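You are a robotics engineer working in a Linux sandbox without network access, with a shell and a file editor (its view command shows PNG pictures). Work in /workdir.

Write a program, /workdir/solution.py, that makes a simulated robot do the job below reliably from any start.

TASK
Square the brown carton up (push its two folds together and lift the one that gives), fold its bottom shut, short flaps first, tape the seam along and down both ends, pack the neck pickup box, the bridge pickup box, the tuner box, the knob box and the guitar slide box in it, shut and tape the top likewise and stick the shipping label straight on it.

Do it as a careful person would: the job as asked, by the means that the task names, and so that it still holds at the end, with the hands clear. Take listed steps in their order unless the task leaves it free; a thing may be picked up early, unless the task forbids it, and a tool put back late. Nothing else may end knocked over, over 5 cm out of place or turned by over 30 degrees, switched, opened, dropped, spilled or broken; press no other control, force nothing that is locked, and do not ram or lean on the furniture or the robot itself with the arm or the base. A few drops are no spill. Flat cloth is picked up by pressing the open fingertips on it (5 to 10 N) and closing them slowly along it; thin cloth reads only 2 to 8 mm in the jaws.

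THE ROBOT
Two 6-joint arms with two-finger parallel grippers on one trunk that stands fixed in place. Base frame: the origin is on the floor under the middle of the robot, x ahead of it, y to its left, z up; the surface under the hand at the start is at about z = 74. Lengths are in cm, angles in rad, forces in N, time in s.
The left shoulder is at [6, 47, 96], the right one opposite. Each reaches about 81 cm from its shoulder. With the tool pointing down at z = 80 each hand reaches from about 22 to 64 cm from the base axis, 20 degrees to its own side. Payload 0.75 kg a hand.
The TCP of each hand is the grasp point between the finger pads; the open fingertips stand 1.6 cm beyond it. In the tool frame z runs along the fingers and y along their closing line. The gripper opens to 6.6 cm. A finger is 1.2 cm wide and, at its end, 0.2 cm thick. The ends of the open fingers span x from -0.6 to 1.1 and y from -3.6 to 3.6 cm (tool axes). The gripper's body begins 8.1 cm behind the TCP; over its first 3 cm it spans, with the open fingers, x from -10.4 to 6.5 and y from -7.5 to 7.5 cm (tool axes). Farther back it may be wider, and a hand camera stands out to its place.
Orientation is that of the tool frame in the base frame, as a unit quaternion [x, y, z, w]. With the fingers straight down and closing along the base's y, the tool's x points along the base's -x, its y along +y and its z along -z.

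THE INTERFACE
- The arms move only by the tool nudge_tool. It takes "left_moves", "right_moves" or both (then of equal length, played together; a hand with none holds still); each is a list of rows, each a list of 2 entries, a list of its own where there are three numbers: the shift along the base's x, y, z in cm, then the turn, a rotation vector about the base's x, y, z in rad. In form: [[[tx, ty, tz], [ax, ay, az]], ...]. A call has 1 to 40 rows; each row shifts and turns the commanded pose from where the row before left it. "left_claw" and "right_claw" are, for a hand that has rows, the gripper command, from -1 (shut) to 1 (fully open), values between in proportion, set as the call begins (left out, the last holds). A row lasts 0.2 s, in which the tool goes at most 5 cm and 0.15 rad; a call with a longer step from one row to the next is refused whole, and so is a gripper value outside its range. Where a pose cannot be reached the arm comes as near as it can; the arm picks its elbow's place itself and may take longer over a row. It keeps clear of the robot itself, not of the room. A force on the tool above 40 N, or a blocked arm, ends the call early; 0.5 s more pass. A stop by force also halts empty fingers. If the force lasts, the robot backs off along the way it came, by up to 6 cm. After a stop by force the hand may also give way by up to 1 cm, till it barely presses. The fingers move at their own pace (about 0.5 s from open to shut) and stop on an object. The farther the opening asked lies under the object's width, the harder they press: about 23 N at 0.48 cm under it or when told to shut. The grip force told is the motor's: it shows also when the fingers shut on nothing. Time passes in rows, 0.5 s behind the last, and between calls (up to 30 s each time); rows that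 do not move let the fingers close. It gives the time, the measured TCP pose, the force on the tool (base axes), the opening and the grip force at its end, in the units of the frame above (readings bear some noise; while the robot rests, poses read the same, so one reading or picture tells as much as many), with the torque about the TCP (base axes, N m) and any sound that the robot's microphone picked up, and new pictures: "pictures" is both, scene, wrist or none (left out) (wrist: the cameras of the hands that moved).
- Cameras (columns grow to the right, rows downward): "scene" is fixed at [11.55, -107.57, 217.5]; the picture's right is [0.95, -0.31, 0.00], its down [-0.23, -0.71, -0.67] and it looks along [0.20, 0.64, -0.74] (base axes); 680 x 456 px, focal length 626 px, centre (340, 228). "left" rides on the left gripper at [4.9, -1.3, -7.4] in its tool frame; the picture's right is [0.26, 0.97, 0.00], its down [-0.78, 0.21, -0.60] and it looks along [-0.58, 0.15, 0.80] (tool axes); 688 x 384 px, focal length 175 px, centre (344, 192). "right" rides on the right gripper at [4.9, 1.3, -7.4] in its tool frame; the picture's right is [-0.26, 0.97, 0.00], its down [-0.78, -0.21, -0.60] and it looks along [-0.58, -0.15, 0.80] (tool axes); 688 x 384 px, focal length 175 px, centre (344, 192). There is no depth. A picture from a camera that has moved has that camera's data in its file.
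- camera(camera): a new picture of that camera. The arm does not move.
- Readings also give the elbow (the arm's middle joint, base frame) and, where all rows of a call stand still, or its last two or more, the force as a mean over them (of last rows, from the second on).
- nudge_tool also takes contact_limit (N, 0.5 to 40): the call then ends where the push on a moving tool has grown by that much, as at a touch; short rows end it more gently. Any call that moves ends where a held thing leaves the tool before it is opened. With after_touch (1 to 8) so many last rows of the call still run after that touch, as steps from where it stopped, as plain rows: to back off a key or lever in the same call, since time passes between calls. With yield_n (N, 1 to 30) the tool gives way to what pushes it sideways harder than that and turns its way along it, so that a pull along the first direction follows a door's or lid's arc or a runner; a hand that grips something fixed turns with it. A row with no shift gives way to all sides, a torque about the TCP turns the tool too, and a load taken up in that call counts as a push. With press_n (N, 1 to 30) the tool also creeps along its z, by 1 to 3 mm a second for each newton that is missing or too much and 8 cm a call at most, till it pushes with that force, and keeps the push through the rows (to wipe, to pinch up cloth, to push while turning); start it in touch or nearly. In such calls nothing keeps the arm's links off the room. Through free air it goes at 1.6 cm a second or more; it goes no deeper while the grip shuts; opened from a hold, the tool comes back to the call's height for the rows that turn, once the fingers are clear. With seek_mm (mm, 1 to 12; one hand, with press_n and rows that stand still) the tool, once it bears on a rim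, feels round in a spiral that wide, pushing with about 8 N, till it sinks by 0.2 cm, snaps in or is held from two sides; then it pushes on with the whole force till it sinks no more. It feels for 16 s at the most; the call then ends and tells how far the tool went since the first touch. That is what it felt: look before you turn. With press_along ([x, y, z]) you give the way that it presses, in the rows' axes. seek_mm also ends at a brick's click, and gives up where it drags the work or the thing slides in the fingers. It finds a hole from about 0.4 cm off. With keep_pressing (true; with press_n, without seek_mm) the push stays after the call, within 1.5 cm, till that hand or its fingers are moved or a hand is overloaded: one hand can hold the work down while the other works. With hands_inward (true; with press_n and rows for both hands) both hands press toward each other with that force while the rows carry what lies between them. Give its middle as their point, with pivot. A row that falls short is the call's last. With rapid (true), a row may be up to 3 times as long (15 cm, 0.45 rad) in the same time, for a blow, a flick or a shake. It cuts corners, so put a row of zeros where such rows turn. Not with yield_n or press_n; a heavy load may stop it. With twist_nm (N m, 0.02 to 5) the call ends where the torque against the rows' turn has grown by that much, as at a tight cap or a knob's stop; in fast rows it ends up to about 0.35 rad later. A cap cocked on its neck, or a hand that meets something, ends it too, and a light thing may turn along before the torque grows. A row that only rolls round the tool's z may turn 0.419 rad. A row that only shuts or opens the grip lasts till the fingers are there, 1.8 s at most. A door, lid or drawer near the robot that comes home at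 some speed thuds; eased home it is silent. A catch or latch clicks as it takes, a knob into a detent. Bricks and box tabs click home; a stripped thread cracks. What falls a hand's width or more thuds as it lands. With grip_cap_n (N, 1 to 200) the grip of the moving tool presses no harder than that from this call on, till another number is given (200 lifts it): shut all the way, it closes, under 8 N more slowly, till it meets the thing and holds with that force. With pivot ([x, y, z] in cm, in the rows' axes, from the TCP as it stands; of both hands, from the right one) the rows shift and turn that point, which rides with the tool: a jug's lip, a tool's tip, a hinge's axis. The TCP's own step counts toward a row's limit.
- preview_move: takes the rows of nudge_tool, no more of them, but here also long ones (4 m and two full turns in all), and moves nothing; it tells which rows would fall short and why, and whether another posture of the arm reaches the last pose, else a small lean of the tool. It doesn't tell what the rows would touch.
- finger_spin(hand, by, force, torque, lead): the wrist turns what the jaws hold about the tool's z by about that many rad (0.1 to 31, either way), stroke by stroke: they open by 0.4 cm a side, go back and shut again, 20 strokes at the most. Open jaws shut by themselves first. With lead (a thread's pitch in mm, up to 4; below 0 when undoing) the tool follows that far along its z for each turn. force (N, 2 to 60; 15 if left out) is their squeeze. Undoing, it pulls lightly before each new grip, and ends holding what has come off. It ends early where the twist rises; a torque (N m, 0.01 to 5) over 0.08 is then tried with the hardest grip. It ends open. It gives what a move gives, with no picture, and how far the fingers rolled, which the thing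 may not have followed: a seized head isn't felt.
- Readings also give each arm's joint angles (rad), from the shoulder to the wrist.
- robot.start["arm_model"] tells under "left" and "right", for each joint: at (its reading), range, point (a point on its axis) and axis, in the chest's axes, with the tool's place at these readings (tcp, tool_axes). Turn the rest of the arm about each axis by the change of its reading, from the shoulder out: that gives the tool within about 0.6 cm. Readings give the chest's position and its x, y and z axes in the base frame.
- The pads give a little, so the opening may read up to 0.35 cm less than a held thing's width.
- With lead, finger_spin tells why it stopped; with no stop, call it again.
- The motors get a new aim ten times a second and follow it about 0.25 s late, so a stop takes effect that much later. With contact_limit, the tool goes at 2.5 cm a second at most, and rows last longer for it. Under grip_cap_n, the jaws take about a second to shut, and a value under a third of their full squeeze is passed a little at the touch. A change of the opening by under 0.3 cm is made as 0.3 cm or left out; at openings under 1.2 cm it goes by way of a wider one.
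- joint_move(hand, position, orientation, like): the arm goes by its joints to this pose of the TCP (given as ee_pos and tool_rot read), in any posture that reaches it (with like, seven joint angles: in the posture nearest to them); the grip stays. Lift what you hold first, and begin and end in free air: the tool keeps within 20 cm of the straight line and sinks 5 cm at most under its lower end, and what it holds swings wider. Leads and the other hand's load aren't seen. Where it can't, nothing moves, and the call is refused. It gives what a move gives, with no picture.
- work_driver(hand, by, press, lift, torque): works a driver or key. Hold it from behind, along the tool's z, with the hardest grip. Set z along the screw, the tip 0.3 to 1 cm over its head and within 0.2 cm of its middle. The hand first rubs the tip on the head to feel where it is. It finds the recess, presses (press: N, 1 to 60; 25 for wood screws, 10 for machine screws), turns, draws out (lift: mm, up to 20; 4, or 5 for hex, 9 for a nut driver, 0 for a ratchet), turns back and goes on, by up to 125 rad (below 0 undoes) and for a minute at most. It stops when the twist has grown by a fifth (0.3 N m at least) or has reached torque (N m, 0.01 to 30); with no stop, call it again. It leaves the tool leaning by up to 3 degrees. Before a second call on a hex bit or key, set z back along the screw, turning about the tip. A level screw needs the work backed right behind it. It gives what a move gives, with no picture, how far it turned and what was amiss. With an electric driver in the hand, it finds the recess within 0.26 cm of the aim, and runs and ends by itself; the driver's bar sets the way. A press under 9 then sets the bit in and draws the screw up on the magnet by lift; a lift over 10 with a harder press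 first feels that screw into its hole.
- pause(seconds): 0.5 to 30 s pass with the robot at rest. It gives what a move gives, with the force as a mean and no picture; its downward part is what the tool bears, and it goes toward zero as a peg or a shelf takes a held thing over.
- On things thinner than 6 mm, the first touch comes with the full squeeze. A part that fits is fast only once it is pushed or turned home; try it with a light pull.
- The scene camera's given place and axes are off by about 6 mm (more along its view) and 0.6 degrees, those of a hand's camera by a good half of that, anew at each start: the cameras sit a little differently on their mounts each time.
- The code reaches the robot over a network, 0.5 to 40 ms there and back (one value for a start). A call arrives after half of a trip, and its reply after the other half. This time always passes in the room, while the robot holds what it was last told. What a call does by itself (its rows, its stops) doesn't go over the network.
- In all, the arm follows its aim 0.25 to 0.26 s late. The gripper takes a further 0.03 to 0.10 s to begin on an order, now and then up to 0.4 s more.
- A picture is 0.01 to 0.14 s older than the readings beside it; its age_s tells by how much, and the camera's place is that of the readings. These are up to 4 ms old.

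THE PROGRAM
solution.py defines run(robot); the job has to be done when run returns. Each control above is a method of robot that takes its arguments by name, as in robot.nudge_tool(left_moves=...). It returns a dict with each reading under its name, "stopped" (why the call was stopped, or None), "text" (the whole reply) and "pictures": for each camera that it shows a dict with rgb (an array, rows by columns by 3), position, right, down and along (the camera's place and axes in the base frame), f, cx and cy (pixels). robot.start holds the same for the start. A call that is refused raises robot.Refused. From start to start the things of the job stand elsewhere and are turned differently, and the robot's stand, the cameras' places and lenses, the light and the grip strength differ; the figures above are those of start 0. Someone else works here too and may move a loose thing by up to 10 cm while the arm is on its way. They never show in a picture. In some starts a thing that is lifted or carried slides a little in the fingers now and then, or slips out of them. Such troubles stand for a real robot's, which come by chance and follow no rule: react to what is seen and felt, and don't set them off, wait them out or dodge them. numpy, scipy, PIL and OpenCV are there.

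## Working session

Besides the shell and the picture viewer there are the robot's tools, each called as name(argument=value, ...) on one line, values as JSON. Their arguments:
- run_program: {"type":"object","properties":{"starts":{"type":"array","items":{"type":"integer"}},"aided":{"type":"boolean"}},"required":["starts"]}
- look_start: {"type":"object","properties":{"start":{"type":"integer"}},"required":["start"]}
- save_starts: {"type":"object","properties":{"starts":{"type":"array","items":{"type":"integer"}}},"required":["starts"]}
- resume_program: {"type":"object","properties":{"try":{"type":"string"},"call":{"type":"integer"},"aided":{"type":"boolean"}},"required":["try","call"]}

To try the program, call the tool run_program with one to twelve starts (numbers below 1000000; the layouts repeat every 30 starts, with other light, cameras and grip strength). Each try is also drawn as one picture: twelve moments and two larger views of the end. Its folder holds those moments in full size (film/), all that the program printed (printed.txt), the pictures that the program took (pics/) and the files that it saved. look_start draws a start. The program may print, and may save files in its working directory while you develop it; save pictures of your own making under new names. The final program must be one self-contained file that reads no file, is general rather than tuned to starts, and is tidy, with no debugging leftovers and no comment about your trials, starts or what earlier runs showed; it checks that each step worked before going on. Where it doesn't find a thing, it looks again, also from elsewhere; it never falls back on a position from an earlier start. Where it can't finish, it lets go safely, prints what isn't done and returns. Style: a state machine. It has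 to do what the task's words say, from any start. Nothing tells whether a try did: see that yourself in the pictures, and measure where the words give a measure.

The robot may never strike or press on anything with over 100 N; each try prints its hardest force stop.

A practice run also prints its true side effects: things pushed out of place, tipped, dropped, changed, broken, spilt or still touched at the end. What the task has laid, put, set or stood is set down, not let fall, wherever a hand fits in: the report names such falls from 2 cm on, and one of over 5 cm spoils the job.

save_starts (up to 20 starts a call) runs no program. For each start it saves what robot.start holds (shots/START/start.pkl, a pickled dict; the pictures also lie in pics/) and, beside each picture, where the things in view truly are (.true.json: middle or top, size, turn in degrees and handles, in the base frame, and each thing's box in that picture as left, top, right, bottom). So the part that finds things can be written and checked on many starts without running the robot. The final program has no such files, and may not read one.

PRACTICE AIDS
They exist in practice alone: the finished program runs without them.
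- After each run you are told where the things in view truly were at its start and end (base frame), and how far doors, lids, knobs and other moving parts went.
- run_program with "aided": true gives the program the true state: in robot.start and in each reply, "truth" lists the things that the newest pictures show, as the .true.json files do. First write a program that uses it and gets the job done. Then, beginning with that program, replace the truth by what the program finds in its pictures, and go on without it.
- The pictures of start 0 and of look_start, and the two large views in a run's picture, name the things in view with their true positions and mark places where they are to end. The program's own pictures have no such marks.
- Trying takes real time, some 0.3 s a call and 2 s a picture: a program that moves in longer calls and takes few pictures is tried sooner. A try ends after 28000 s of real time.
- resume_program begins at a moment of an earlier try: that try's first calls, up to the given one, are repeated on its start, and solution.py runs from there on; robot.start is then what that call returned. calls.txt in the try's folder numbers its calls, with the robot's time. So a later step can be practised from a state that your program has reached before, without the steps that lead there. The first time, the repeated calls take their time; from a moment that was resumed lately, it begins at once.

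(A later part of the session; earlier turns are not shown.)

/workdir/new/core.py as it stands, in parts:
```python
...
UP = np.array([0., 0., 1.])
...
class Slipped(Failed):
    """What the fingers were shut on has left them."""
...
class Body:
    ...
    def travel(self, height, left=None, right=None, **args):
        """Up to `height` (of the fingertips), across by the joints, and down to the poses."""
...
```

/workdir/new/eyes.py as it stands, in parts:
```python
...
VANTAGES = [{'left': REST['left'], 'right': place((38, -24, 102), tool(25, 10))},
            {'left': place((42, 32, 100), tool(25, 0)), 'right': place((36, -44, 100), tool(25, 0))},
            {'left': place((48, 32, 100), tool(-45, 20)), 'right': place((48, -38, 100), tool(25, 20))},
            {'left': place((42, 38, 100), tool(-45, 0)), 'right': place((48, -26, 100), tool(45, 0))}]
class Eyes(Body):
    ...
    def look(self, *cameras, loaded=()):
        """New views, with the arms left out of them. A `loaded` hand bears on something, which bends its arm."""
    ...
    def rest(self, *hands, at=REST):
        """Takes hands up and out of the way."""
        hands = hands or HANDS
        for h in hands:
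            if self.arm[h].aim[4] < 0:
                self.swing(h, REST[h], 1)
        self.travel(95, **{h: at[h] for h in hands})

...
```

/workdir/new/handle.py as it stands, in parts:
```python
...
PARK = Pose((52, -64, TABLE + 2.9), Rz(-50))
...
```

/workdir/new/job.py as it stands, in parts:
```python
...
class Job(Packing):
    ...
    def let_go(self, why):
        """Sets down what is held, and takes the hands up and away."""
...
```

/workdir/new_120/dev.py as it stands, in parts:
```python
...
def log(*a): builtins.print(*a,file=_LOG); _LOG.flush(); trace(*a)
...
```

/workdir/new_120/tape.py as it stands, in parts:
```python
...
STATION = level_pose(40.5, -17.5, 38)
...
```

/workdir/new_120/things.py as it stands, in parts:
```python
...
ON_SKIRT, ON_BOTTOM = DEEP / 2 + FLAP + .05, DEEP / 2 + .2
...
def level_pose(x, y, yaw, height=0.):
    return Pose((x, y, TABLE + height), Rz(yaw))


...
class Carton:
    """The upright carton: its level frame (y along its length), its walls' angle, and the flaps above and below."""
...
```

```bash
cd /workdir && cat new/core.py
```

```text
import re
from collections import Counter
from contextlib import suppress
from functools import partial
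from itertools import product

import numpy as np
import cv2
from scipy.linalg import block_diag
from scipy.ndimage import gaussian_filter1d, maximum_filter1d, minimum_filter1d, uniform_filter1d
from scipy.spatial.transform import Rotation

HANDS = ('left', 'right')
SIDE = {'left': 1, 'right': -1}
UP = np.array([0., 0., 1.])
TABLE = 74.0


# ---------------------------------------------------------------- geometry

def rot(v):
    return cv2.Rodrigues(np.array(v, float))[0]


def rotvec(R):
    return Rotation.from_matrix(R).as_rotvec()


def Rx(deg):
    return rot([np.radians(deg), 0, 0])


def Ry(deg):
    return rot([0, np.radians(deg), 0])


def Rz(deg):
    return rot([0, 0, np.radians(deg)])


def vec(*a):
    return np.array(a, float)


def unit(v):
    return np.asarray(v, float) / np.linalg.norm(v)


def heading(v):
    return np.degrees(np.arctan2(v[1], v[0]))


def wrap(deg, period=360):
    return (deg + period / 2) % period - period / 2


class Pose:
    """A rigid frame: a point p and the axes R."""

    def __init__(self, p=(0, 0, 0), R=np.eye(3)):
        self.p, self.R = np.array(p, float), np.array(R, float)

    def __matmul__(self, other):
        return Pose(self.p + self.R @ other.p, self.R @ other.R)

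    def __call__(self, *x):
        return np.asarray(x[0] if len(x) == 1 else x, float) @ self.R.T + self.p

    def __add__(self, shift):
        return Pose(self.p + shift, self.R)

    def __sub__(self, shift):
        return Pose(self.p - shift, self.R)

    def inv(self):
        return Pose(-self.R.T @ self.p, self.R.T)

    def local(self, x):
        return (np.asarray(x, float) - self.p) @ self.R

    def toward(self, other, t):
        return Pose(self.p + t * (other.p - self.p), rot(t * rotvec(other.R @ self.R.T)) @ self.R)

    def gap(self, other):
        """Distance in cm and angle in rad to another pose."""
        return np.linalg.norm(other.p - self.p), np.linalg.norm(rotvec(other.R @ self.R.T))

    @property
    def yaw(self):
        return heading(self.R[:, 0])


def tool(azimuth, tilt, roll=0):
    """Tool axes: fingers `tilt` degrees off straight down, towards `azimuth`."""
    return Rz(azimuth) @ Ry(-tilt) @ np.diag([-1., 1., -1.]) @ Rz(roll)


TIP = vec(0.25, 0, 1.6)


def place(point, R, part=TIP):
    """The tool pose that brings `part` (tool frame) to `point`."""
    return Pose(np.asarray(point, float) - R @ np.asarray(part, float), R)


def grid(lo, hi, n):
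    return np.stack(np.meshgrid(*map(np.linspace, lo, hi, np.broadcast_to(n, 3))), -1).reshape(-1, 3)


def back_off(pose, by):
    return pose - pose.R[:, 2] * by


def amended(pose, error, pivot=None):
    """The pose shifted (cm) and turned (degrees) about a pivot, by default its fingertips."""
    pivot, R = pose(TIP) if pivot is None else pivot, rot(np.radians(error[3:]))
    return Pose(pivot + error[:3] + R @ (pose.p - pivot), R @ pose.R)


def kinship(a, b):
    """How alike the errors of an arm are in two sets of postures."""
    return np.exp(-((np.atleast_2d(a)[:, None] - b) ** 2).sum(2) / (2 * 1.2 ** 2))


# ---------------------------------------------------------------- the arms

def hand_points(width):
    """Points on the outside of a hand and its wrist, in the tool frame."""
    fingers = [(.25 + x * (.6 + 2.4 * t), s * (width / 2 + .2 + 3.4 * t), 1.6 - 9.7 * t)
               for t in np.linspace(0, 1, 14) for x in (-1, 0, 1) for s in (-1, 1)]
    return np.vstack([fingers, grid((-2.5, -7.5, -11), (2.5, 7.5, -8.1), 5), grid((-10.4, -2.5, -14), (7, 2.5, -8), 5),
                      grid((-3, -3, -23), (3, 3, -15), 3)])


HAND_POINTS = hand_points(6.6)


class Failed(Exception):
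    """A step did not work."""


class Slipped(Failed):
    """What the fingers were shut on has left them."""


class Arm:
    """Kinematics of one arm, with the errors of its readings and the play that friction leaves in its joints."""
    UPPER, FORE, HAND, BEND = 30.59, 30.0, 19.98, 0.1965
    LOW = vec(-3.054, -1.815, 0.035, -3.054, -1.83, -3.054)
    HIGH = vec(3.054, 1.2217, 3.106, 3.054, 2.199, 3.054)

    def __init__(self, name):
        self.name = name
        self.shoulder = vec(6, 47 * SIDE[name], 96)
        self.signs = vec(-1, 1, 1, -1, 1, -1) if name == 'left' else np.ones(6)
        self.offsets, self.postures, self.drifts = np.zeros(6), np.zeros((0, 6)), np.zeros((0, 6))
        self.q = self.aim = self.sent = self.side = self.width = None
        self.wall = np.inf

    def read(self, reply):
        told = np.delete(reply[self.name + '_joint angles'], 2) * self.signs
        pose = Pose(reply[self.name + '_ee_pos'], Rotation.from_quat(reply[self.name + '_tool_rot']).as_matrix())
        q = self.solve(pose, told)
        self.q = told if q is None else q
        self.width = reply[self.name + '_grip_width']

    @property
    def pose(self):
        return self.forward(self.q)

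    @property
    def goal(self):
        return self.forward(self.aim)

    def elbow(self, q):
        a = q[1] + self.BEND
        return self.shoulder + self.UPPER * vec(np.sin(a) * np.cos(q[0]), np.sin(a) * np.sin(q[0]), np.cos(a))

    def nominal(self, q):
        """The tool's pose as the robot reads it at these joint angles."""
        fore = rot([0, 0, q[0]]) @ rot([0, q[1] + q[2], 0])
        R = fore @ rot([0, 0, q[3]]) @ rot([0, q[4], 0]) @ rot([0, 0, q[5]])
        return Pose(self.elbow(q) + self.FORE * fore[:, 2] + self.HAND * R[:, 2], R)

    def solve(self, pose, near=None):
        """Joint angles that read as a pose (the wrist posture closest to `near`), or None."""
        w = pose.p - self.HAND * pose.R[:, 2] - self.shoulder
        c = (w @ w - self.UPPER ** 2 - self.FORE ** 2) / (2 * self.UPPER * self.FORE)
        if abs(c) > 1.1:
            return None
        yaw, e = np.arctan2(w[1], w[0]), np.arccos(np.clip(c, -1, .985))
        a = np.arctan2(np.hypot(w[0], w[1]), w[2]) - np.arctan2(self.FORE * np.sin(e), self.UPPER + self.FORE * np.cos(e))
        M = (rot([0, 0, yaw]) @ rot([0, a + e, 0])).T @ pose.R
        q = vec(yaw, a - self.BEND, e + self.BEND, np.arctan2(M[1, 2], M[0, 2]),
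                np.arccos(np.clip(M[2, 2], -1, 1)), np.arctan2(M[2, 1], -M[2, 0]))
        if near is None:
            return q
        return min((near + wrap(x - near, 2 * np.pi) for x in (q, self.flipped(q))), key=lambda x: np.abs(x - near).sum())

    @staticmethod
    def flipped(q):
        """The posture with the same pose and the wrist bent the other way."""
        return wrap(q * [1, 1, 1, 1, -1, 1] + [0, 0, 0, np.pi, 0, np.pi], 2 * np.pi)

    def drift(self, q):
        return kinship(q, self.postures)[0] @ self.drifts

    def forward(self, q):
        """Where the tool truly is at these joint angles, as far as the cameras have shown."""
        return amended(self.nominal(q + self.offsets), self.drift(q))

    def joints(self, pose, near=None):
        """Joint angles that truly bring the tool to a pose, or None."""
        q = self.solve(pose, near)
        for _ in range(2):
            if q is not None:
                q = self.solve(amended(pose, -self.drift(q)), q)
        return None if q is None else q - self.offsets

    def jacobian(self, q):
        """Shift (cm) and turn (degrees) of the fingertips per degree of each joint."""
        here, there = self.nominal(q), [self.nominal(q + np.radians(.01) * e) for e in np.eye(6)]
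        return 100 * np.array([np.r_[p(TIP) - here(TIP), np.degrees(rotvec(p.R @ here.R.T))] for p in there]).T

    def margin(self, pose, near=None):
        """How far the joints are from their limits (rad) and the arm from the wall (dm); negative out of reach."""
        q = self.solve(pose, near)
        if q is None:
            return -1.
        room = self.wall - max(pose(HAND_POINTS)[:, 1].max(), self.elbow(q)[1] + 7.5)
        return min((q - self.LOW).min(), (self.HIGH - q).min(), q[2] - self.BEND - 0.25, room / 10)

    def off_wall(self, pose):
        return pose - vec(0, max(0, pose(HAND_POINTS)[:, 1].max() + .7 - self.wall), 0)

    def raised(self, pose, height):
        """The pose with its fingertips lifted to `height`, or as far as the arm reaches."""
        pose, lifts = self.off_wall(pose), np.linspace(max(0, height - pose(TIP)[2]), 0, 5)
        return next((pose + UP * z for z in lifts if self.margin(pose + UP * z) > 0), pose)

    def fingers(self):
        """The corners of either finger, in the tool frame."""
        sections = (.7, .7, .35, 1.7), (1.9, 1.4, 4, -3), (2.3, 1.6, 4.5, -6.5)
        return [[(.25 + x * half, side * (self.width / 2 + y), z) for inner, outer, thick, z in sections
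                 for half, y in ((inner, -.1), (outer, thick)) for x in (-1, 1)] for side in (-1, 1)]

    def pieces(self):
        """The corners of the convex pieces that make up the arm."""
        pose, elbow, cube = self.pose, self.elbow(self.q), grid((-1, -1, -1), (1, 1, 1), 2)
        links = [(self.shoulder, elbow, 4.5), (elbow, pose(0, 0, -self.HAND), 3), (pose(0, 0, -self.HAND), pose(0, 0, -10), 3)]
        hand = self.fingers() + [grid((-3, -7.7, -11.5), (3, 7.7, -5.5), 2), grid((-11, -3, -14), (7.5, 3, -6.5), 2)]
        return [np.vstack([a + r * cube, b + r * cube]) for a, b, r in links] + [pose(points) for points in hand]

    def play(self, q):
        """Per joint: the sag under gravity and half the width of the friction band."""
        a = np.sin(q[1] + self.BEND)
        return vec(0, 22 * a - 6, 4, 0, 2, 0) * 1e-3, vec(3, 7 + 9.5 * abs(a), 7, 3, 3, 3) * 1e-3

    def follow(self, poses):
        """The postures that take the tool through the poses."""
        postures = [self.aim]
        for pose in poses:
            q = self.joints(self.off_wall(pose), postures[-1])
            if q is None or max((self.LOW - q).max(), (q - self.HIGH).max()) > .15:
                raise Failed('the %s hand cannot reach %s' % (self.name, pose.p.round()))
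            postures.append(np.clip(q, self.LOW + .04, self.HIGH - .04))
        return postures[1:]

    def rows(self, postures):
        """Rows that lead the tool through the postures, each joint led past its friction."""
        sag, band = self.play(self.q)
        anchor = self.aim
        side = np.clip((self.sent + sag - anchor) / band, -1, 1)
        last, rows = self.nominal(self.sent), []
        for q in postures:
            moved = np.abs(q - anchor) > 0.002
            side = np.where(moved, np.sign(q - anchor), side)
            anchor = np.where(moved, q, anchor)
            sag, band = self.play(q)
            self.sent = q - sag + side * band
            aim = self.nominal(self.sent)
            aim = last.toward(aim, 1 / max(1, *np.divide(last.gap(aim), (4.9, .148))))
            rows.append([(aim.p - last.p).tolist(), rotvec(aim.R @ last.R.T).tolist()])
            last = aim
        self.aim, self.side = q, side
        return rows

    def relearn(self, before):
        """After a free move: explain the pose reached by the friction band alone."""
        sag, band = self.play(self.q)
        slid = (self.q - before) * self.side > 0.004
        inside = np.clip((self.sent + sag - self.q) / band, -0.8, 0.8)
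        self.sent, self.aim = self.q - sag + band * np.where(slid, self.side, inside), self.q

    def bear(self, along, force):
        """After a press: the command lies beyond the friction band, in the pressing direction."""
        sag, band = self.play(self.q)
        torque = unit(along) @ self.jacobian(self.q)[:3] * np.degrees(.01) * force
        self.side = np.clip(torque / 0.5, -1, 1)
        self.sent, self.aim = self.q - sag + band * self.side, self.q

    def reset(self):
        self.sent, self.aim, self.side = self.q, self.q, np.zeros(6)


class Body:
    """Both arms, moved by target poses."""
    STILL = [[0, 0, 0], [0, 0, 0]]

    def __init__(self, robot):
        self.robot = robot
        self.arm = {h: Arm(h) for h in HANDS}
        self.left, self.right = self.arm['left'], self.arm['right']
        self.take(robot.start)
        for arm in self.arm.values():
            arm.reset()

    def take(self, reply):
        self.reply = reply
        for arm in self.arm.values():
            arm.read(reply)
        return reply

    def nudge(self, **args):
        """One call of the tool; raises Failed where it was cut short."""
        self.take(self.robot.nudge_tool(**args))
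        short = re.findall(r'short by ([\d.]+) cm and ([\d.]+) rad', self.reply['text'])
        why = self.reply['stopped'] or any(float(cm) > 2 or float(rad) > .1 for cm, rad in short) and 'a pose is out of reach'
        if why:
            for h in HANDS:
                if h + '_moves' in args:
                    self.arm[h].reset()
            raise (Slipped if 'left the tool' in why else Failed)(why)

    def move(self, left=None, right=None, step=2.5, turn=0.11, free=True, wait=0, holding=False, **args):
        """Goes through a pose or a list of poses per hand.

        With `free` false the hand may bear on something, and what it falls short is kept as a push.
        """
        paths = {h: p if isinstance(p, list) else [p] for h, p in zip(HANDS, (left, right)) if p is not None}
        legs = max(map(len, paths.values()))
        paths = {h: [self.arm[h].goal] + p + p[-1:] * (legs - len(p)) for h, p in paths.items()}
        dense = {h: [] for h in paths}
        for i in range(legs):
            gaps = [p[i].gap(p[i + 1]) for p in paths.values()]
            n = int(np.ceil(max(max(d / step, a / turn, 1e-6) for d, a in gaps)))
            for h, p in paths.items():
                dense[h] += [p[i].toward(p[i + 1], (k + 1) / n) for k in range(n)]
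        for h in dense:
            dense[h] = self.arm[h].follow(dense[h] + dense[h][-1:] * wait)
        done = 0
        while done < len(dense[h]):
            before = {h: self.arm[h].q for h in dense}
            try:
                self.nudge(**{h + '_moves': self.arm[h].rows(p[done:done + 40]) for h, p in dense.items()}, **args)
                done += 40
            except Slipped as why:
                if holding:
                    raise
                done += int(re.search(r'row (\d+)', str(why)).group(1))
        if free:
            for h in dense:
                self.arm[h].relearn(before[h])

    def reach(self, left=None, right=None, tolerance=0.2, tries=3, **args):
        """A free move, corrected until the hands are within `tolerance` of their last poses, or get no nearer."""
        self.move(left, right, **args)
        ends = {h: p[-1] if isinstance(p, list) else p for h, p in zip(HANDS, (left, right)) if p is not None}
        last = dict.fromkeys(ends, np.inf)
        for _ in range(tries):
            off = {h: max(np.divide(self.arm[h].pose.gap(p), (tolerance, .025))) for h, p in ends.items()}
            ends, last = {h: p for h, p in ends.items() if 1 < off[h] < max(2, .8 * last[h])}, off
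            if ends:
                self.move(**ends, holding=args.get('holding', False))

    def travel(self, height, left=None, right=None, **args):
        """Up to `height` (of the fingertips), across by the joints, and down to the poses."""
        paths = {}
        for h, end in zip(HANDS, (left, right)):
            if end is None:
                continue
            arm = self.arm[h]
            qa, qb = arm.joints(arm.raised(arm.goal, height), arm.q), arm.joints(arm.raised(end, height))
            if qa is None or qb is None:
                raise Failed('the %s hand cannot reach %s' % (h, end.p.round()))
            across = [arm.forward(qa + (qb - qa) * t) for t in np.linspace(0, 1, 7)]
            paths[h] = [arm.raised(p, height) for p in across] + [end]
        self.move(step=4, turn=0.13, **paths, **args)

    def swing(self, hand, pose, bend, **args):
        """Goes by the joints to a pose, with the wrist bent down (1) or up (-1)."""
        arm = self.arm[hand]
        start, end = arm.aim, arm.solve(pose)
        end = end if end is None else arm.joints(pose, end if bend > 0 else arm.flipped(end))
        if end is None:
            raise Failed('the %s hand cannot reach %s' % (hand, pose.p.round()))
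        if start[4] * end[4] < 0:
            before, after = (np.r_[(start + end)[:3] / 2, 0, side * .45, end[3] + end[5]] for side in (-bend, bend))
            self.sweep(hand, start, before, **args)
            goal = arm.nominal(after)
            turn, like = Rotation.from_matrix(goal.R).as_quat(), np.insert(after * arm.signs, 2, 0)
            self.take(self.robot.joint_move(hand=hand, position=goal.p.tolist(), orientation=turn.tolist(), like=like.tolist()))
            arm.reset()
            start = arm.q
        self.sweep(hand, start, end, **args)

    def sweep(self, hand, start, end, **args):
        shares = np.linspace(0, 1, 2 + int(np.abs(end - start).max() / .35))[1:]
        self.move(**{hand: [self.arm[hand].forward(start + (end - start) * t) for t in shares]}, step=4, turn=.13, **args)

    def grip(self, wait=4, **claws):
        """Sets the openings (cm; 0 shuts) of the named hands, which stay where they are."""
        args = {k: claws.pop(k) for k in list(claws) if k not in HANDS}
        for h, width in claws.items():
            args[h + '_claw'] = claw(width)
            args[h + '_moves'] = [self.STILL] * wait
        self.nudge(**args)

    def clamp(self, hand, least, most, what):
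        """Shuts a hand on a thing that is between so many cm wide."""
        self.grip(**{hand: 0}, wait=6)
        if not least < self.arm[hand].width < most:
            raise Failed('the %s hand did not get the %s' % (hand, what))

    def press(self, hand, force, along=-UP, rows=12, keep=False):
        """Creeps along a direction until the hand pushes with `force`; with `keep` it goes on pushing."""
        extra = {'keep_pressing': True} if keep else {}
        self.nudge(**{hand + '_moves': [self.STILL] * rows}, press_n=force, press_along=list(map(float, along)), **extra)
        self.arm[hand].bear(along, force)

    def rub(self, hand, poses, force, along=-UP, keep=False, **args):
        """Goes through poses while pushing with `force` along a direction."""
        extra = {'keep_pressing': True} if keep else {}
        self.move(**{hand: poses}, free=False, press_n=force, press_along=list(map(float, along)), **extra, **args)
        self.arm[hand].bear(along, force)

    def feel(self, hand, part=TIP):
        """Touches what lies under a fingertip; gives the height above the table at which it is felt."""
        self.press(hand, 5)
        return self.arm[hand].pose(part)[2] - TABLE


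def claw(width):
    return float(np.clip(width / 3.3 - 1, -1, 1))
```

```bash
cd /workdir && cat new/tape.py new/shut.py
```

```text
# ---------------------------------------------------------------- taping

STATION = level_pose(40.5, -17.5, 38)
ROLLER = vec(14, -5, 0)


def upright_gun(y, z, lean):
    """The gun with its roller over the seam, its handle leaning `lean` degrees towards +y."""
    return place((0, y, z), Rx(-lean) @ np.array([[0, 0, -1], [0, -1, 0], [-1, 0, 0.]]), ROLLER)


class Taping(Carrying):
    taped = False

    def hold_shut(self):
        """Holds both long flaps down with the open left hand."""
        span = lambda z: self.carton.frame @ place((0, 5, z), tool(-90, 38))
        self.swing('left', span(14) + self.carton.frame.R[:, 1] * 10, 1, left_claw=1)
        self.move(left=span(12))
        self.see_carton('scene', 'left')
        self.reach(left=span(11))
        self.move(left=span(5.3), step=.7, free=False)
        self.press('left', 14, keep=True, rows=6)
        self.see_carton('scene', 'left', flaps=(90, 90, 90, 90), loaded=['left'])

    def sight_roller(self):
        """Finds how the gun lies in the hand and the carton under it."""
        carton, held, pivot = self.carton, self.right.pose @ self.grasp.inv(), self.grasp.p
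        gun = lambda f: held @ amended(Pose(), f[:6], pivot)
        shape = lambda f: np.vstack([posed(self.gun.faces, gun(f)), carton.shape(f[6:])])
        spread = np.r_[.5, .3, .4, 2, 4, 2, carton.spread(.6, (0, 0, 2, 2))]
        fit = self.best_fit(shape, [np.r_[np.zeros(6), carton.figures()]], spread, self.look(loaded=HANDS))
        if not fit:
            raise Failed('the tape gun is not to be seen in the hand')
        self.learn(fit)
        carton.adopt(fit.figures[6:])
        self.grasp = gun(fit.figures).inv() @ self.right.pose

    def run_tape(self):
        """Rolls the tape up one end, along the seam and down the other end."""
        at = lambda *where: self.carton.frame @ upright_gun(*where) @ self.grasp
        height = lambda: self.carton.frame.local((self.right.pose @ self.grasp.inv())(ROLLER))[2]
        go = lambda *steps, **how: self.move(right=[at(*step) for step in steps], holding=True, **how)

        def roll(where, force=5, along=-UP, step=.3, wait=0):
            self.rub('right', at(*where), force, along, holding=True, step=step, wait=wait)

        def on_wall(side, start, end, lean):
            along = -side * self.carton.frame.R[:, 1]
            for force in 6, 8, 10:
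                self.reach(right=at(side * 13.5, start, lean), step=.6, tries=3 * (side < 0), holding=True)
                self.press('right', force, along, rows=16)
                roll((side * 12.6, end, lean), force - .5, along)
                if re.search(r'heard:.*\brip', self.reply['text']):
                    return
                go((side * 14.3, end, lean), (side * 14.3, start, lean), step=.7)
            raise Failed('no tape comes off the roll')
        self.move(right=self.right.goal + UP * 15, holding=True)
        self.swing('right', at(-18, 9, -45), 1, holding=True)
        self.load = 'right', self.stow_gun
        self.sight_roller()
        self.reach(right=at(-15.5, .3, -52), holding=True)
        self.sight_roller()
        on_wall(-1, .3, 4, -52)
        go((-13, 6.8, -48), (-11.8, 7.6, -35), (-9.5, 7.4, -12), step=.5, turn=.05)
        self.sight_roller()
        go((-9.3, 7, -10), step=.5)
        self.press('right', 5, rows=8)
        roll((-2.5, 6.4, -2))
        self.make_way()
        roll((8.5, 6.4, 13))
        top = height()
        for y in np.arange(10, 14.1, .6):
            roll((y, height(), 15), step=.2, wait=2)
            if height() < top - .4:
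                break
        go((13.2, 6.6, 24), (13.9, 6.2, 42), (14, 5.4, 67), step=.5, turn=.05)
        on_wall(1, 5, .7, 67)
        self.taped = True
        go((14.8, 1.2, 56), step=.6)

    def make_way(self):
        """Moves the left hand off the seam, to hold the carton by the far flap."""
        box, span = self.carton.frame, self.left.goal
        hold = lambda: self.carton.frame @ place((4.9, 7.5, 5.3), tool(-140, 54))
        self.move(left=[span + UP * 2, span + box.R @ vec(3, 4, 3), hold() + box.R @ vec(1, 1, 2.5)], left_claw=-1)
        self.sight_roller()
        self.reach(left=hold() + UP * 1.2)
        self.press('left', 14, keep=True)

    def stow_gun(self):
        """Lifts the gun, which cuts the tape, takes it back over the carton and lays it down."""
        aloft = lambda y: self.carton.frame @ upright_gun(y, 10.6, np.interp(y, (-18, 5, 16), (-45, 0, 34))) @ self.grasp
        y = np.clip(1.2 * self.carton.frame.local((self.right.pose @ self.grasp.inv())(ROLLER))[1], -18, 16)
        self.move(right=aloft(y), step=1, holding=True)
        self.move(right=[aloft(min(y, 5)), aloft(-18)], holding=True)
        self.move(left=[self.left.goal + UP * 4, self.left.goal + vec(-4, 14, 6)])
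        self.swing('right', PARK @ self.grasp + UP * 22, 1, holding=True)
        self.load = 'right', lambda: self.lay_gun(PARK)
        self.lay_gun(PARK)

    def tape_seam(self):
        self.hold_shut()
        self.rest('right')
        self.take_gun([Pose((-4.7, -1.78, -.5), tool(0, 38, 180))], PARK)
        self.run_tape()
        self.stow_gun()

    def tape_cover(self):
        """The shares of the seam and of the upper part of either end wall on which tape shows."""
        self.travel(100, **{h: self.carton.frame @ from_end(h, 20, 6, 15) for h in HANDS}, left_claw=1, right_claw=1)
        box = self.see_carton(flaps=(90, 90, 90, 90))
        self.move(**{h: box @ from_end(h, 20, 16, 15) for h in HANDS})
        stretches = [(np.linspace((0, -10.3, 5.3), (0, 10.3, 5.3), 20), UP)]
        stretches += [(np.linspace((0, s * 11.3, 4.4), (0, s * 11.3, 2.2), 6), vec(0, s, 0)) for s in (1, -1)]
        shares = []
        for line, normal in stretches:
            seen, taped = np.zeros((2, len(line)), bool)
            for view in self.views:
                if unit(box.local(view.frame().p) - line.mean(0)) @ normal > .25:
                    warmth = view.shades(box(line + np.outer((-.6, .6, -5.5, 5.5), (1, 0, 0))[:, None])) @ (1, 0, -1)
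                    card = warmth[2:][np.isfinite(warmth[2:])]
                    lead = warmth[:2].min(0) - (np.median(card) if len(card) else np.nan)
                    seen, taped = seen | np.isfinite(lead), taped | (lead > .12)
            shares.append(taped.sum() / max(seen.sum(), 1))
        return shares


# ---------------------------------------------------------------- folding the flaps

def on_short(hand, angle, r=6., off=.5):
    """A point just outside the short flap on a hand's side when it is folded by `angle`."""
    s = SIDE[hand]
    return vec(0, s * 11.15, 4.7) + Rx(s * angle) @ vec(0, s * off, r)


def on_long(side, angle, y, r=6., off=.5):
    """A point just outside the near (-1) or far (1) long flap when it is folded by `angle`."""
    return vec(side * 8.15, y, 5.05) + Ry(-side * angle) @ vec(side * off, 0, r)


def from_end(hand, y, z, tilt=42):
    """A hand that points in from its end of the carton, with its fingertips over the seam."""
    return place((0, SIDE[hand] * y, z), tool(-90 * SIDE[hand], tilt))


def prod(hand, angle):
    """A hand on its short flap, which it follows without sliding."""
    point = on_short(hand, angle, np.interp(angle, (60, 110), (5.6, 4.7)), .2)
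    return place(point, tool(-90 * SIDE[hand], np.interp(angle, (0, 70), (60, 42))))


def fork(y, z, lean=0., gap=4., x=-6.1):
    """The left hand astride the near long flap, its inner fingertip at (x, y, z) over the short flap."""
    return place((x, y, z), Ry(lean) @ tool(-90, 42), (.25, gap / 2, 1.6))


class Folding(Squaring):
    def to_ends(self):
        self.rest(at={h: self.carton.frame @ from_end(h, 19, 16) for h in HANDS})

    def find_carton(self, **how):
        """Looks for the upright carton from where the free hands are; failing that from other places, and then from its ends."""
        for vantage in [None] + VANTAGES:
            if vantage:
                self.rest(at=vantage)
            with suppress(Failed):
                box = self.see_carton(**how)
                if not vantage:
                    return box
                break
        self.to_ends()
        return self.see_carton(**how)

    def fold_shorts(self, deepest):
        """Folds both short flaps in, and leaves the right hand holding its flap down."""
        box = self.find_carton()
        first = min(self.carton.upper[:2]) - 22
        above = {h: box @ (prod(h, first) + (0, SIDE[h] * 2.5, 4)) for h in HANDS}
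        self.travel(92, **above, left_claw=claw(4), right_claw=claw(4))
        self.move(**{h: box @ prod(h, first) for h in HANDS})
        box = self.see_carton()
        self.move(**{h: [box @ prod(h, a) for a in np.linspace(first, deepest, 10)] for h in HANDS}, step=.8, free=False)
        self.move(left=[box @ from_end('left', 7.5, 9), box @ from_end('left', 14, 9.5)], step=1.5)
        self.move(left=box @ fork(14, 9, 0, 6.6), right=box @ from_end('right', 7.4, 4.1, 46),
                  left_claw=1, right_claw=-1, free=False)

    def pinch_near(self, low):
        """Folds the left short flap down again and draws the near long flap in, so that it keeps both short ones down."""
        longs = self.carton.upper[2:]
        box = self.see_carton(flaps=(56, 95, *longs), loaded=['right'])
        forks = lambda *steps: [box @ fork(*step) for step in steps]
        self.reach(left=forks((14, 9, 0, 6.6)))
        self.move(left=forks((7.3, 8.5, 0, 6.6), (7.3, low, 0, 6.6)), step=.9, free=False)
        self.move(left=forks((7.3, low)), step=.7, free=False, left_claw=claw(4))
        self.move(left=forks((7.3, low, 15, 3), (7.3, low, 28, 3)), turn=.06, free=False, left_claw=claw(3))
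        self.move(left=forks((7.6, 4.2, 38, 1.4, -6.3), (8.2, 4.9, 50, 1.4, -6.3)),
                  turn=.05, step=.6, free=False, left_claw=claw(1.4))
        self.grip(left=0)
        self.press('left', 12, keep=True, rows=5)
        self.move(right=[box @ from_end('right', 7, 8), box @ from_end('right', 12, 16)], step=1.5)
        self.see_carton('scene', 'right', flaps=(90, 86, 50, longs[1]))

    def on_far(self, angle, off=.5, r=7., out=0):
        """The right hand on the far long flap: at its middle, or with `out` at its end."""
        point = on_long(1, angle, -min(1.5, angle / 20) - 5.8 * out, r, off)
        return self.carton.frame @ place(point, tool(75 + 15 * out, 46 + 3 * out))

    def fold_far(self, pinching):
        """Folds the far long flap and holds it down; the left hand makes room and leaves, if it is `pinching` the near one."""
        self.move(right=[self.on_far(0, 4.5) + shift for shift in ((-3, -9, 5), (0, -5, 3), (0, -2, -1))], right_claw=-1)
        self.move(right=[self.on_far(a) for a in (0, 15, 30, 45, 57)], step=.6, free=False)
        if pinching:
            leaning, back = self.left.pose, rot(self.carton.frame.R[:, 1] * np.radians(-30))
            self.move(left=place(leaning(TIP) + UP * .5, back @ leaning.R), turn=.06, free=False)
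            self.see_carton(flaps=(88, 87, 20, 52), loaded=HANDS)
        self.move(right=[self.on_far(a, r=5.5, out=1) for a in (58, 76, 92)], step=.7, free=False)
        self.press('right', 11, keep=True, rows=6)
        box = self.carton.frame
        if pinching:
            self.grip(left=1.4, wait=5)
            out = self.left.goal + box.R @ vec(.8, 0, 2.2)
            self.move(left=out, step=.8)
            self.move(left=[back_off(out, 2), back_off(out, 2) + box.R[:, 1] * 6], step=.8, left_claw=claw(4))
        if self.see_carton(flaps=(90, 90, self.carton.upper[2], 90), loaded=['right']).gap(box)[0] > 3:
            raise Failed('the carton has slid under the hands')

    def fold_near(self):
        """Folds the near long flap too, and lets both go."""
        near = lambda angle, off=.5, r=6.8: self.carton.frame @ place(on_long(-1, angle, 3, r, off), tool(-90, 44))
        self.move(left=[near(0, 2.5) + self.carton.frame.R[:, 1] * 12, near(0, 2.5)], left_claw=-1)
        self.move(left=[near(a) for a in (10, 25, 45)] + [near(a, r=6.5) for a in (60, 78, 96)], step=.6, free=False)
        self.press('left', 6, rows=5)
        self.move(left=[near(70), near(40), near(40) + vec(0, 12, 3)],
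                  right=[self.on_far(70, out=1), self.on_far(40, out=1), self.on_far(40, out=1) + vec(0, -7, 3)])
        self.see_carton(flaps=(88, 88, 49, 49), survey=True)

    def see_flaps(self):
        """Looks at the upper flaps from both ends."""
        self.find_carton(survey=True)
        self.to_ends()
        self.see_carton(survey=True)

    def splay_shorts(self):
        """Bends the upper short flaps outward, so that they stay out of the way."""
        short = lambda h, a, up=0: self.carton.frame @ place(on_short(h, a, 6, -.6) + (-1.5, 0, up), tool(0, 5))
        for h in HANDS:
            self.swing(h, short(h, 0, 6) + self.carton.frame.R[:, 1] * SIDE[h] * 3, 1, **{h + '_claw': -1})
        self.see_carton()
        self.reach(**{h: [short(h, 14, 5), short(h, 14)] for h in HANDS})
        self.move(**{h: [short(h, a) for a in (0, -20, -40, -60, -85)] for h in HANDS}, step=.8, free=False)
        self.move(**{h: [short(h, -50, 1), short(h, -20, 5)] for h in HANDS}, step=1.5)
        self.see_carton(flaps=(-35, -35, *self.carton.upper[2:]))

    def splay_longs(self, by):
        """Bends the upper long flaps outward by so many degrees; they spring about half way back."""
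        box, first = self.carton.frame, max(0, *self.carton.upper[2:]) + 12
        ways = {'left': (-1, tool(-90, 42)), 'right': (1, tool(75, 46))}
        last = {'left': -by, 'right': -by * 1.08}

        def long(hand, angle, up=0):
            (side, fingers), y = ways[hand], -.8 * (hand == 'right') * (angle < -10)
            return box @ place(on_long(side, angle, y, 6.3, -.6) + UP * up, fingers)
        self.reach(**{h: [long(h, first, 6), long(h, first)] for h in HANDS}, left_claw=-1, right_claw=-1)
        self.move(**{h: [long(h, a) for a in np.linspace(first, last[h], 7)] for h in HANDS}, step=.8, free=False)
        self.move(**{h: [long(h, -.6 * by, 1), long(h, -.4 * by, 7)] for h in HANDS}, step=1.5)
        self.see_carton(flaps=(*self.carton.upper[:2], -.45 * by, -.45 * by), survey=True)

    def gather(self):
        """Brings the splayed long flaps back nearly upright."""
        box = self.find_carton()

        def under(x, y, z):
            far = place((x + np.interp(x, (9, 15), (.8, 0)), y, z), tool(np.interp(x, (9, 15), (78, 66)), 44))
            return {'left': box @ place((-x, max(y, -7), z), tool(-90, 30)), 'right': box @ far}
        both = lambda *steps: {h: [under(*step)[h] for step in steps] for h in HANDS}
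        self.travel(92, **under(17, -12, 12.5), left_claw=-1, right_claw=-1)
        self.move(**both((17, -12, 8.3)))
        self.move(**both((15, -8.5, 8.3), (11.5, -7, 10), (8.2, -6, 11)), step=.8, free=False)
        self.move(**both((13, -6.5, 11), (13, -6.5, 15)), step=1.5)
        self.to_ends()
        self.carton.upper[2:] = -15


# ---------------------------------------------------------------- carrying the carton

def clasp(hand, out, z, lean=16):
    """A hand whose pads' ends bear on an end wall, in the carton's frame."""
    return place((0, SIDE[hand] * (LONG / 2 + out), z), tool(-90 * SIDE[hand], 90 - lean))


class Carrying(Folding):
    def squeeze(self, hand):
        """How far a hand aims into its end wall: less where the carton is stiff, and least for the stretched left arm."""
        return 1.8 if self.carton.on_skirt else 1.05 - .45 * SIDE[hand]

    def close_in(self, hold, left_width):
        """Clasps the carton; `hold(hand, out)` is the pose of a hand that far off its end wall, in the carton's frame."""
        for h in HANDS:
            opening = {h + '_claw': claw(left_width if h == 'left' else 6.6)}
            self.swing(h, self.carton.frame @ hold(h, 2.5) + UP * 7, -SIDE[h], **opening)
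        self.move(**{h: self.carton.frame @ hold(h, 2.5) for h in HANDS})
        box = self.see_carton()
        self.reach(**{h: box @ hold(h, 1.5) for h in HANDS})
        self.move(**{h: box @ hold(h, -self.squeeze(h)) for h in HANDS}, step=.5, free=False)
        return box

    def open_out(self):
        box = self.carton.frame
        self.move(**{h: self.arm[h].goal + box.R[:, 1] * SIDE[h] * 3.8 + UP * .5 for h in HANDS}, step=.6)
        box = self.see_carton()
        self.move(**{h: box @ clasp(h, 4, 15) for h in HANDS})

    def shift(self, to):
        """Carries the carton to another place."""
        lift, rest, z = (2.5, 0, 2) if self.carton.on_skirt else (1.2, .8, 3.3)
        both = lambda *frames: {h: [f @ clasp(h, -self.squeeze(h), z) for f in frames] for h in HANDS}
        start = self.close_in(lambda hand, out: clasp(hand, out, z), 6.6)
        end = to + UP * (start.p[2] - TABLE)
        self.move(**both(start + UP * lift), step=.6, free=False)
        self.move(**both(*[start.toward(end, t) + UP * lift for t in np.linspace(0, 1, 6)]), step=1, turn=.06, free=False)
        self.move(**both(end + UP * rest), step=.5, free=False)
        self.carton.frame = end
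        self.open_out()

    def see_lag(self, frame):
        """By how many degrees the carton lags behind the hands, which would have it stand on its bottom in this frame."""
        faces = carton_faces(90, (0, 0, 0, 0), (90, 90, 90, 90))
        shape = lambda f: posed(faces, Pose(f[:3], Rz(f[3]) @ Ry(f[4])))
        guesses = [np.r_[frame.p, frame.yaw, lag] for lag in (5, 25, 45)]
        fit = self.best_fit(shape, guesses, (1.5, 1, 1, 3, 9), self.look(loaded=HANDS), .22)
        return fit.figures[4] if fit else 25

    def flip(self, to):
        """Turns the carton over about its length and sets it down on its taped bottom."""
        def hold(hand, out, angle=0):
            turn = Ry(180 - angle)
            if hand == 'left':
                return clasp(hand, out, 0, np.interp(angle, (0, 180), (9, 14))) + turn @ vec(0, 0, 3)
            lean = np.interp(angle, (0, 95, 180), (-16, -6, 16))
            return Pose(R=Ry(192 - angle)) @ clasp(hand, out, 0, lean) + turn @ vec(0, 0, 1.3)
        both = lambda *steps: {h: [frame @ hold(h, -self.squeeze(h), angle) for frame, angle in steps] for h in HANDS}
        start, end = self.close_in(lambda hand, out: hold(hand, out) + UP * .4, 0), to + UP * (ON_BOTTOM - .6)
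        a, b = (frame + UP * (TABLE + 18 - frame.p[2]) for frame in (start, end))
        self.move(**both((a, 0)), step=.8, free=False)
        self.move(**both(*[(a.toward(b, t), 0) for t in np.linspace(0, 1, 6)]), step=1.2, turn=.06, free=False)
        self.move(**both(*[(b, angle) for angle in np.linspace(0, 180, 13)]), turn=.07, free=False)
        turned = 180 + np.clip(self.see_lag(b), 0, 30)
        self.move(**both((b, turned)), turn=.07, free=False)
        down = both((end, turned))
        self.move(**both((end + UP * 2.5, turned)), step=1, free=False)
        self.carton = Carton(to + UP * ON_BOTTOM, (0, 0, 0, 0), (90, 90, 90, 90))
        self.move(**down, step=.4, free=False)
        self.open_out()
```

```bash
cd /workdir && cat > h_r.py <<'E'
def SETUP(b):
    b.state='tape_bottom'; b.carton=Carton(STATION+UP*ON_SKIRT,(90,90,90,90),(0,0,0,0)); b.gun.pose=PARK; b.gun.tumbled=True; b.left.wall=68
    b.gun_home=level_pose(46,-19,5,2.9)
    for t,f in zip([b.label]+b.items,[(54.3,43,-90),(61.3,25.1,71),(41,36.4,-109),(43,59.7,71),(35,47.9,54),(44,-37.3,-134)]): t.pose=level_pose(*f,t.height)
    b.let_go(Slipped('test')); b.failures['tape_bottom']=1
    b.travel(95, **VANTAGES[0], left_claw=1, right_claw=1)
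    b.look(); log('tints',b.tints)
    b.rest()
E
X=h_r.py ./b.sh open_top 2 && grep -n "def table_tint" -A14 new/see.py; cat runs/124_start110/log.txt | cut -c1-220 | head -40
```

```text
70:    def table_tint(self):
71-        shades = self.at(grid((33, -40, TABLE), (66, 58, TABLE), (30, 60, 1)))
72-        light = shades.mean(1)
73-        white = np.median(shades[light >= np.percentile(light, 65)], 0)
74-        return white - white.mean()
75-
76-    def balance(self, tint):
77-        """Makes the table's white zero."""
78-        self.shade -= tint + np.percentile(self.shade[::6, ::6].mean(2), 93)
79-
80-
81-# A shape is an array of flat faces. A face is four rows: its middle, two half axes, and (colour, roundness, 0).
82-
83-def face(middle, a, b, colour, round_=0):
84-    return np.array([[middle, a, b, (colour, round_, 0)]], float)
===== tape_bottom call 12 t 309.6 cpu 0
see find_carton:1476 #15 p11 lrs q0.56/190 m21 z2 box [ 40.8 -17.3  35.5] w91 [90 90 92 92] d[0.1 0.3] -0.6 | true t0 w90 [? 87 52 ?] z0.0
see find_carton:1476 #15 p11 lrs q0.60/251 m30 z5 box [ 41.  -17.6  35.5] w91 [89 89 52 52] d[0.3 0. ] -0.5 | true t0 w90 [? 87 52 ?] z-0.0
see hold_shut:1684 #19 p13 sl REJECT q0.16/356 m-20 z1 box [ 41.  -17.7  35.4] w91 [89 89 49 53] d[ 0.3 -0.1] -0.5 | true t0 w90 [87 87 52 52] z0.0
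see hold_shut:1684 #19 p13 sl REJECT q0.18/244 m-12 z2 box [32.8 -6.  35.7] w90 [89 89 58 54] d[-7.9 11.5] -0.2 | true t0 w90 [87 87 52 52] z0.0
see hold_shut:1684 #19 p13 sl REJECT q0.20/217 m-9 z1 box [ 41.  -17.6  35.5] w91 [90 89 94 94] d[ 0.2 -0. ] -0.4 | true t0 w90 [87 87 52 52] z0.0
   at failure p16 [ 40.8 -17.6  87.1] y35.9 t0 w90 [87 87 52 52] ['tape_bottom:2043', 'tape_seam:1767', 'hold_shut:1684', 'see_carton:1119']
!!! tape_bottom: the carton is not to be seen
===== tape_bottom call 28 t 329.7 cpu 4
see find_carton:1476 #31 p19 lrs q0.59/254 m30 z2 box [ 41.1 -17.8  35.6] w90 [89 89 52 53] d[ 0.4 -0.2] -0.5 | true t0 w90 [? 87 52 ?] z0.0
see find_carton:1476 #31 p19 lrs q0.60/248 m31 z2 box [ 41.1 -17.8  35.5] w90 [89 89 52 53] d[ 0.4 -0.2] -0.6 | true t0 w90 [? 87 52 ?] z0.0
see hold_shut:1684 #35 p21 sl REJECT q0.16/361 m-20 z1 box [ 41.2 -17.9  35.6] w90 [89 89 46 55] d[ 0.4 -0.3] -0.3 | true t0 w90 [87 87 52 52] z0.0
see hold_shut:1684 #35 p21 sl REJECT q0.16/246 m-14 z2 box [33.1 -6.3 35.2] w90 [89 89 52 52] d[-7.7 11.2] -0.7 | true t0 w90 [87 87 52 52] z0.0
see hold_shut:1684 #35 p21 sl REJECT q0.24/208 m-5 z0 box [ 41.1 -17.8  35.3] w90 [89 89 94 94] d[ 0.3 -0.2] -0.7 | true t0 w90 [87 87 52 52] z0.0
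   at failure p24 [ 40.8 -17.6  87.1] y35.9 t0 w90 [87 87 52 52] ['tape_bottom:2043', 'tape_seam:1767', 'hold_shut:1684', 'see_carton:1119']
!!! giving up: the carton is not to be seen
END tape_bottom 335.7 cpu 7 {'tape_bottom': 2}
```

resume_program(try="120_start110", call=193, aided=true)

```text
start 110: the program ran to its end; ended at 508 s after 110 calls; force stops 0; side effects: none; picture: runs/125_start110/film.png
truly, at the start (base frame, cm): neck pickup box middle [61.3, 25.1, 75.8], turned 71.0 degrees; brown carton inside top [39.3, 19.0, 82.3], turned -90.0 degrees; bridge pickup box middle [41.0, 36.4, 75.8], turned -109.0 degrees; tuner box middle [43.0, 59.7, 75.7], turned 71.0 degrees; knob box middle [35.0, 47.9, 75.3], turned 54.0 degrees; shipping label middle [54.3, 43.0, 81.5], turned -90.0 degrees; brown carton back bottom flap middle [34.7, 3.0, 75.1], turned to 0.0 degrees (shut 90.0, open 0.0); brown carton back wall middle [43.8, 3.0, 75.1], turned to 178.0 degrees (shut 90.0, open 0.0); brown carton front bottom flap middle [34.7, 19.0, 74.2], turned to 0.0 degrees (shut 90.0, open 0.0); brown carton left bottom flap middle [35.1, 22.0, 74.8], turned to 0.0 degrees (shut 90.0, open 0.0); brown carton back top flap middle [52.9, 3.0, 75.1], turned to 0.0 degrees (shut 90.0, open 0.0); brown carton left wall middle [43.8, 22.0, 74.8], turned to 2.0 degrees (shut 90.0, open 0.0); red tape gun middle [46.2, -19.3, 76.9], turned 5.0 degrees; brown carton front top flap middle [52.9, 19.0, 74.2], turned to 0.0 degrees (shut 90.0, open 0.0); brown carton left top flap middle [52.5, 22.0, 74.8], turned to 0.0 degrees (shut 90.0, open 0.0); label feeder middle [56.9, 43.0, 77.7], turned -90.0 degrees
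truly, at the end (base frame, cm): brown carton middle [38.8, -0.3, 74.2], turned -83.0 degrees; neck pickup box middle [61.3, 25.1, 75.8], turned 71.0 degrees; brown carton inside top [34.3, -0.8, 82.3], turned -83.0 degrees; bridge pickup box middle [41.0, 36.4, 75.8], turned -108.0 degrees; tuner box middle [43.0, 59.7, 75.7], turned 71.0 degrees; knob box middle [35.0, 47.9, 75.3], turned 54.0 degrees; guitar slide box middle [44.0, -37.3, 75.5], turned -134.0 degrees; shipping label middle [54.3, 43.0, 81.5], turned -90.0 degrees; brown carton right wall middle [40.1, -11.4, 82.4], turned to 89.7 degrees (shut 90.0, open 0.0); brown carton left wall middle [37.5, 10.8, 82.4], turned to 89.7 degrees (shut 90.0, open 0.0); brown carton right top flap middle [48.8, -10.4, 82.3], turned to -0.0 degrees (shut 90.0, open 0.0); brown carton left top flap middle [46.1, 11.9, 82.4], turned to 0.0 degrees (shut 90.0, open 0.0); brown carton back wall middle [38.8, -0.3, 90.5], turned to 90.3 degrees (shut 90.0, open 0.0); brown carton back top flap middle [47.8, 0.8, 90.5], turned to 0.2 degrees (shut 90.0, open 0.0); brown carton left bottom flap middle [33.3, 6.2, 82.4], turned to 89.8 degrees (shut 90.0, open 0.0); brown carton back bottom flap middle [33.7, -0.9, 86.5], turned to 90.0 degrees (shut 90.0, open 0.0)
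truly, parts that move: brown carton back bottom flap turns from 90 (shut) to 0 (open) degrees: 0 at the start, 0 to 90.3 on the way, 90 at the end; brown carton back wall turns from 90 (shut) to 0 (open) degrees: 178 at the start, 90 to 178 on the way, 90.3 at the end; brown carton front bottom flap turns from 90 (shut) to 0 (open) degrees: 0 at the start, 0 to 90.3 on the way, 90.1 at the end; brown carton left bottom flap turns from 90 (shut) to 0 (open) degrees: 0 at the start, 0 to 90 on the way, 89.8 at the end; brown carton back top flap turns from 90 (shut) to 0 (open) degrees: 0 at the start, -0.4 to 0.9 on the way, 0.2 at the end; brown carton left wall turns from 90 (shut) to 0 (open) degrees: 2 at the start, 2 to 90 on the way, 89.7 at the end; brown carton front top flap turns from 90 (shut) to 0 (open) degrees: 0 at the start, 0 to 1.8 on the way, 1.2 at the end; brown carton left top flap turns from 90 (shut) to 0 (open) degrees: 0 at the start, 0 to 0 on the way, 0 at the end
END open_top {'tape_bottom': 1}
```

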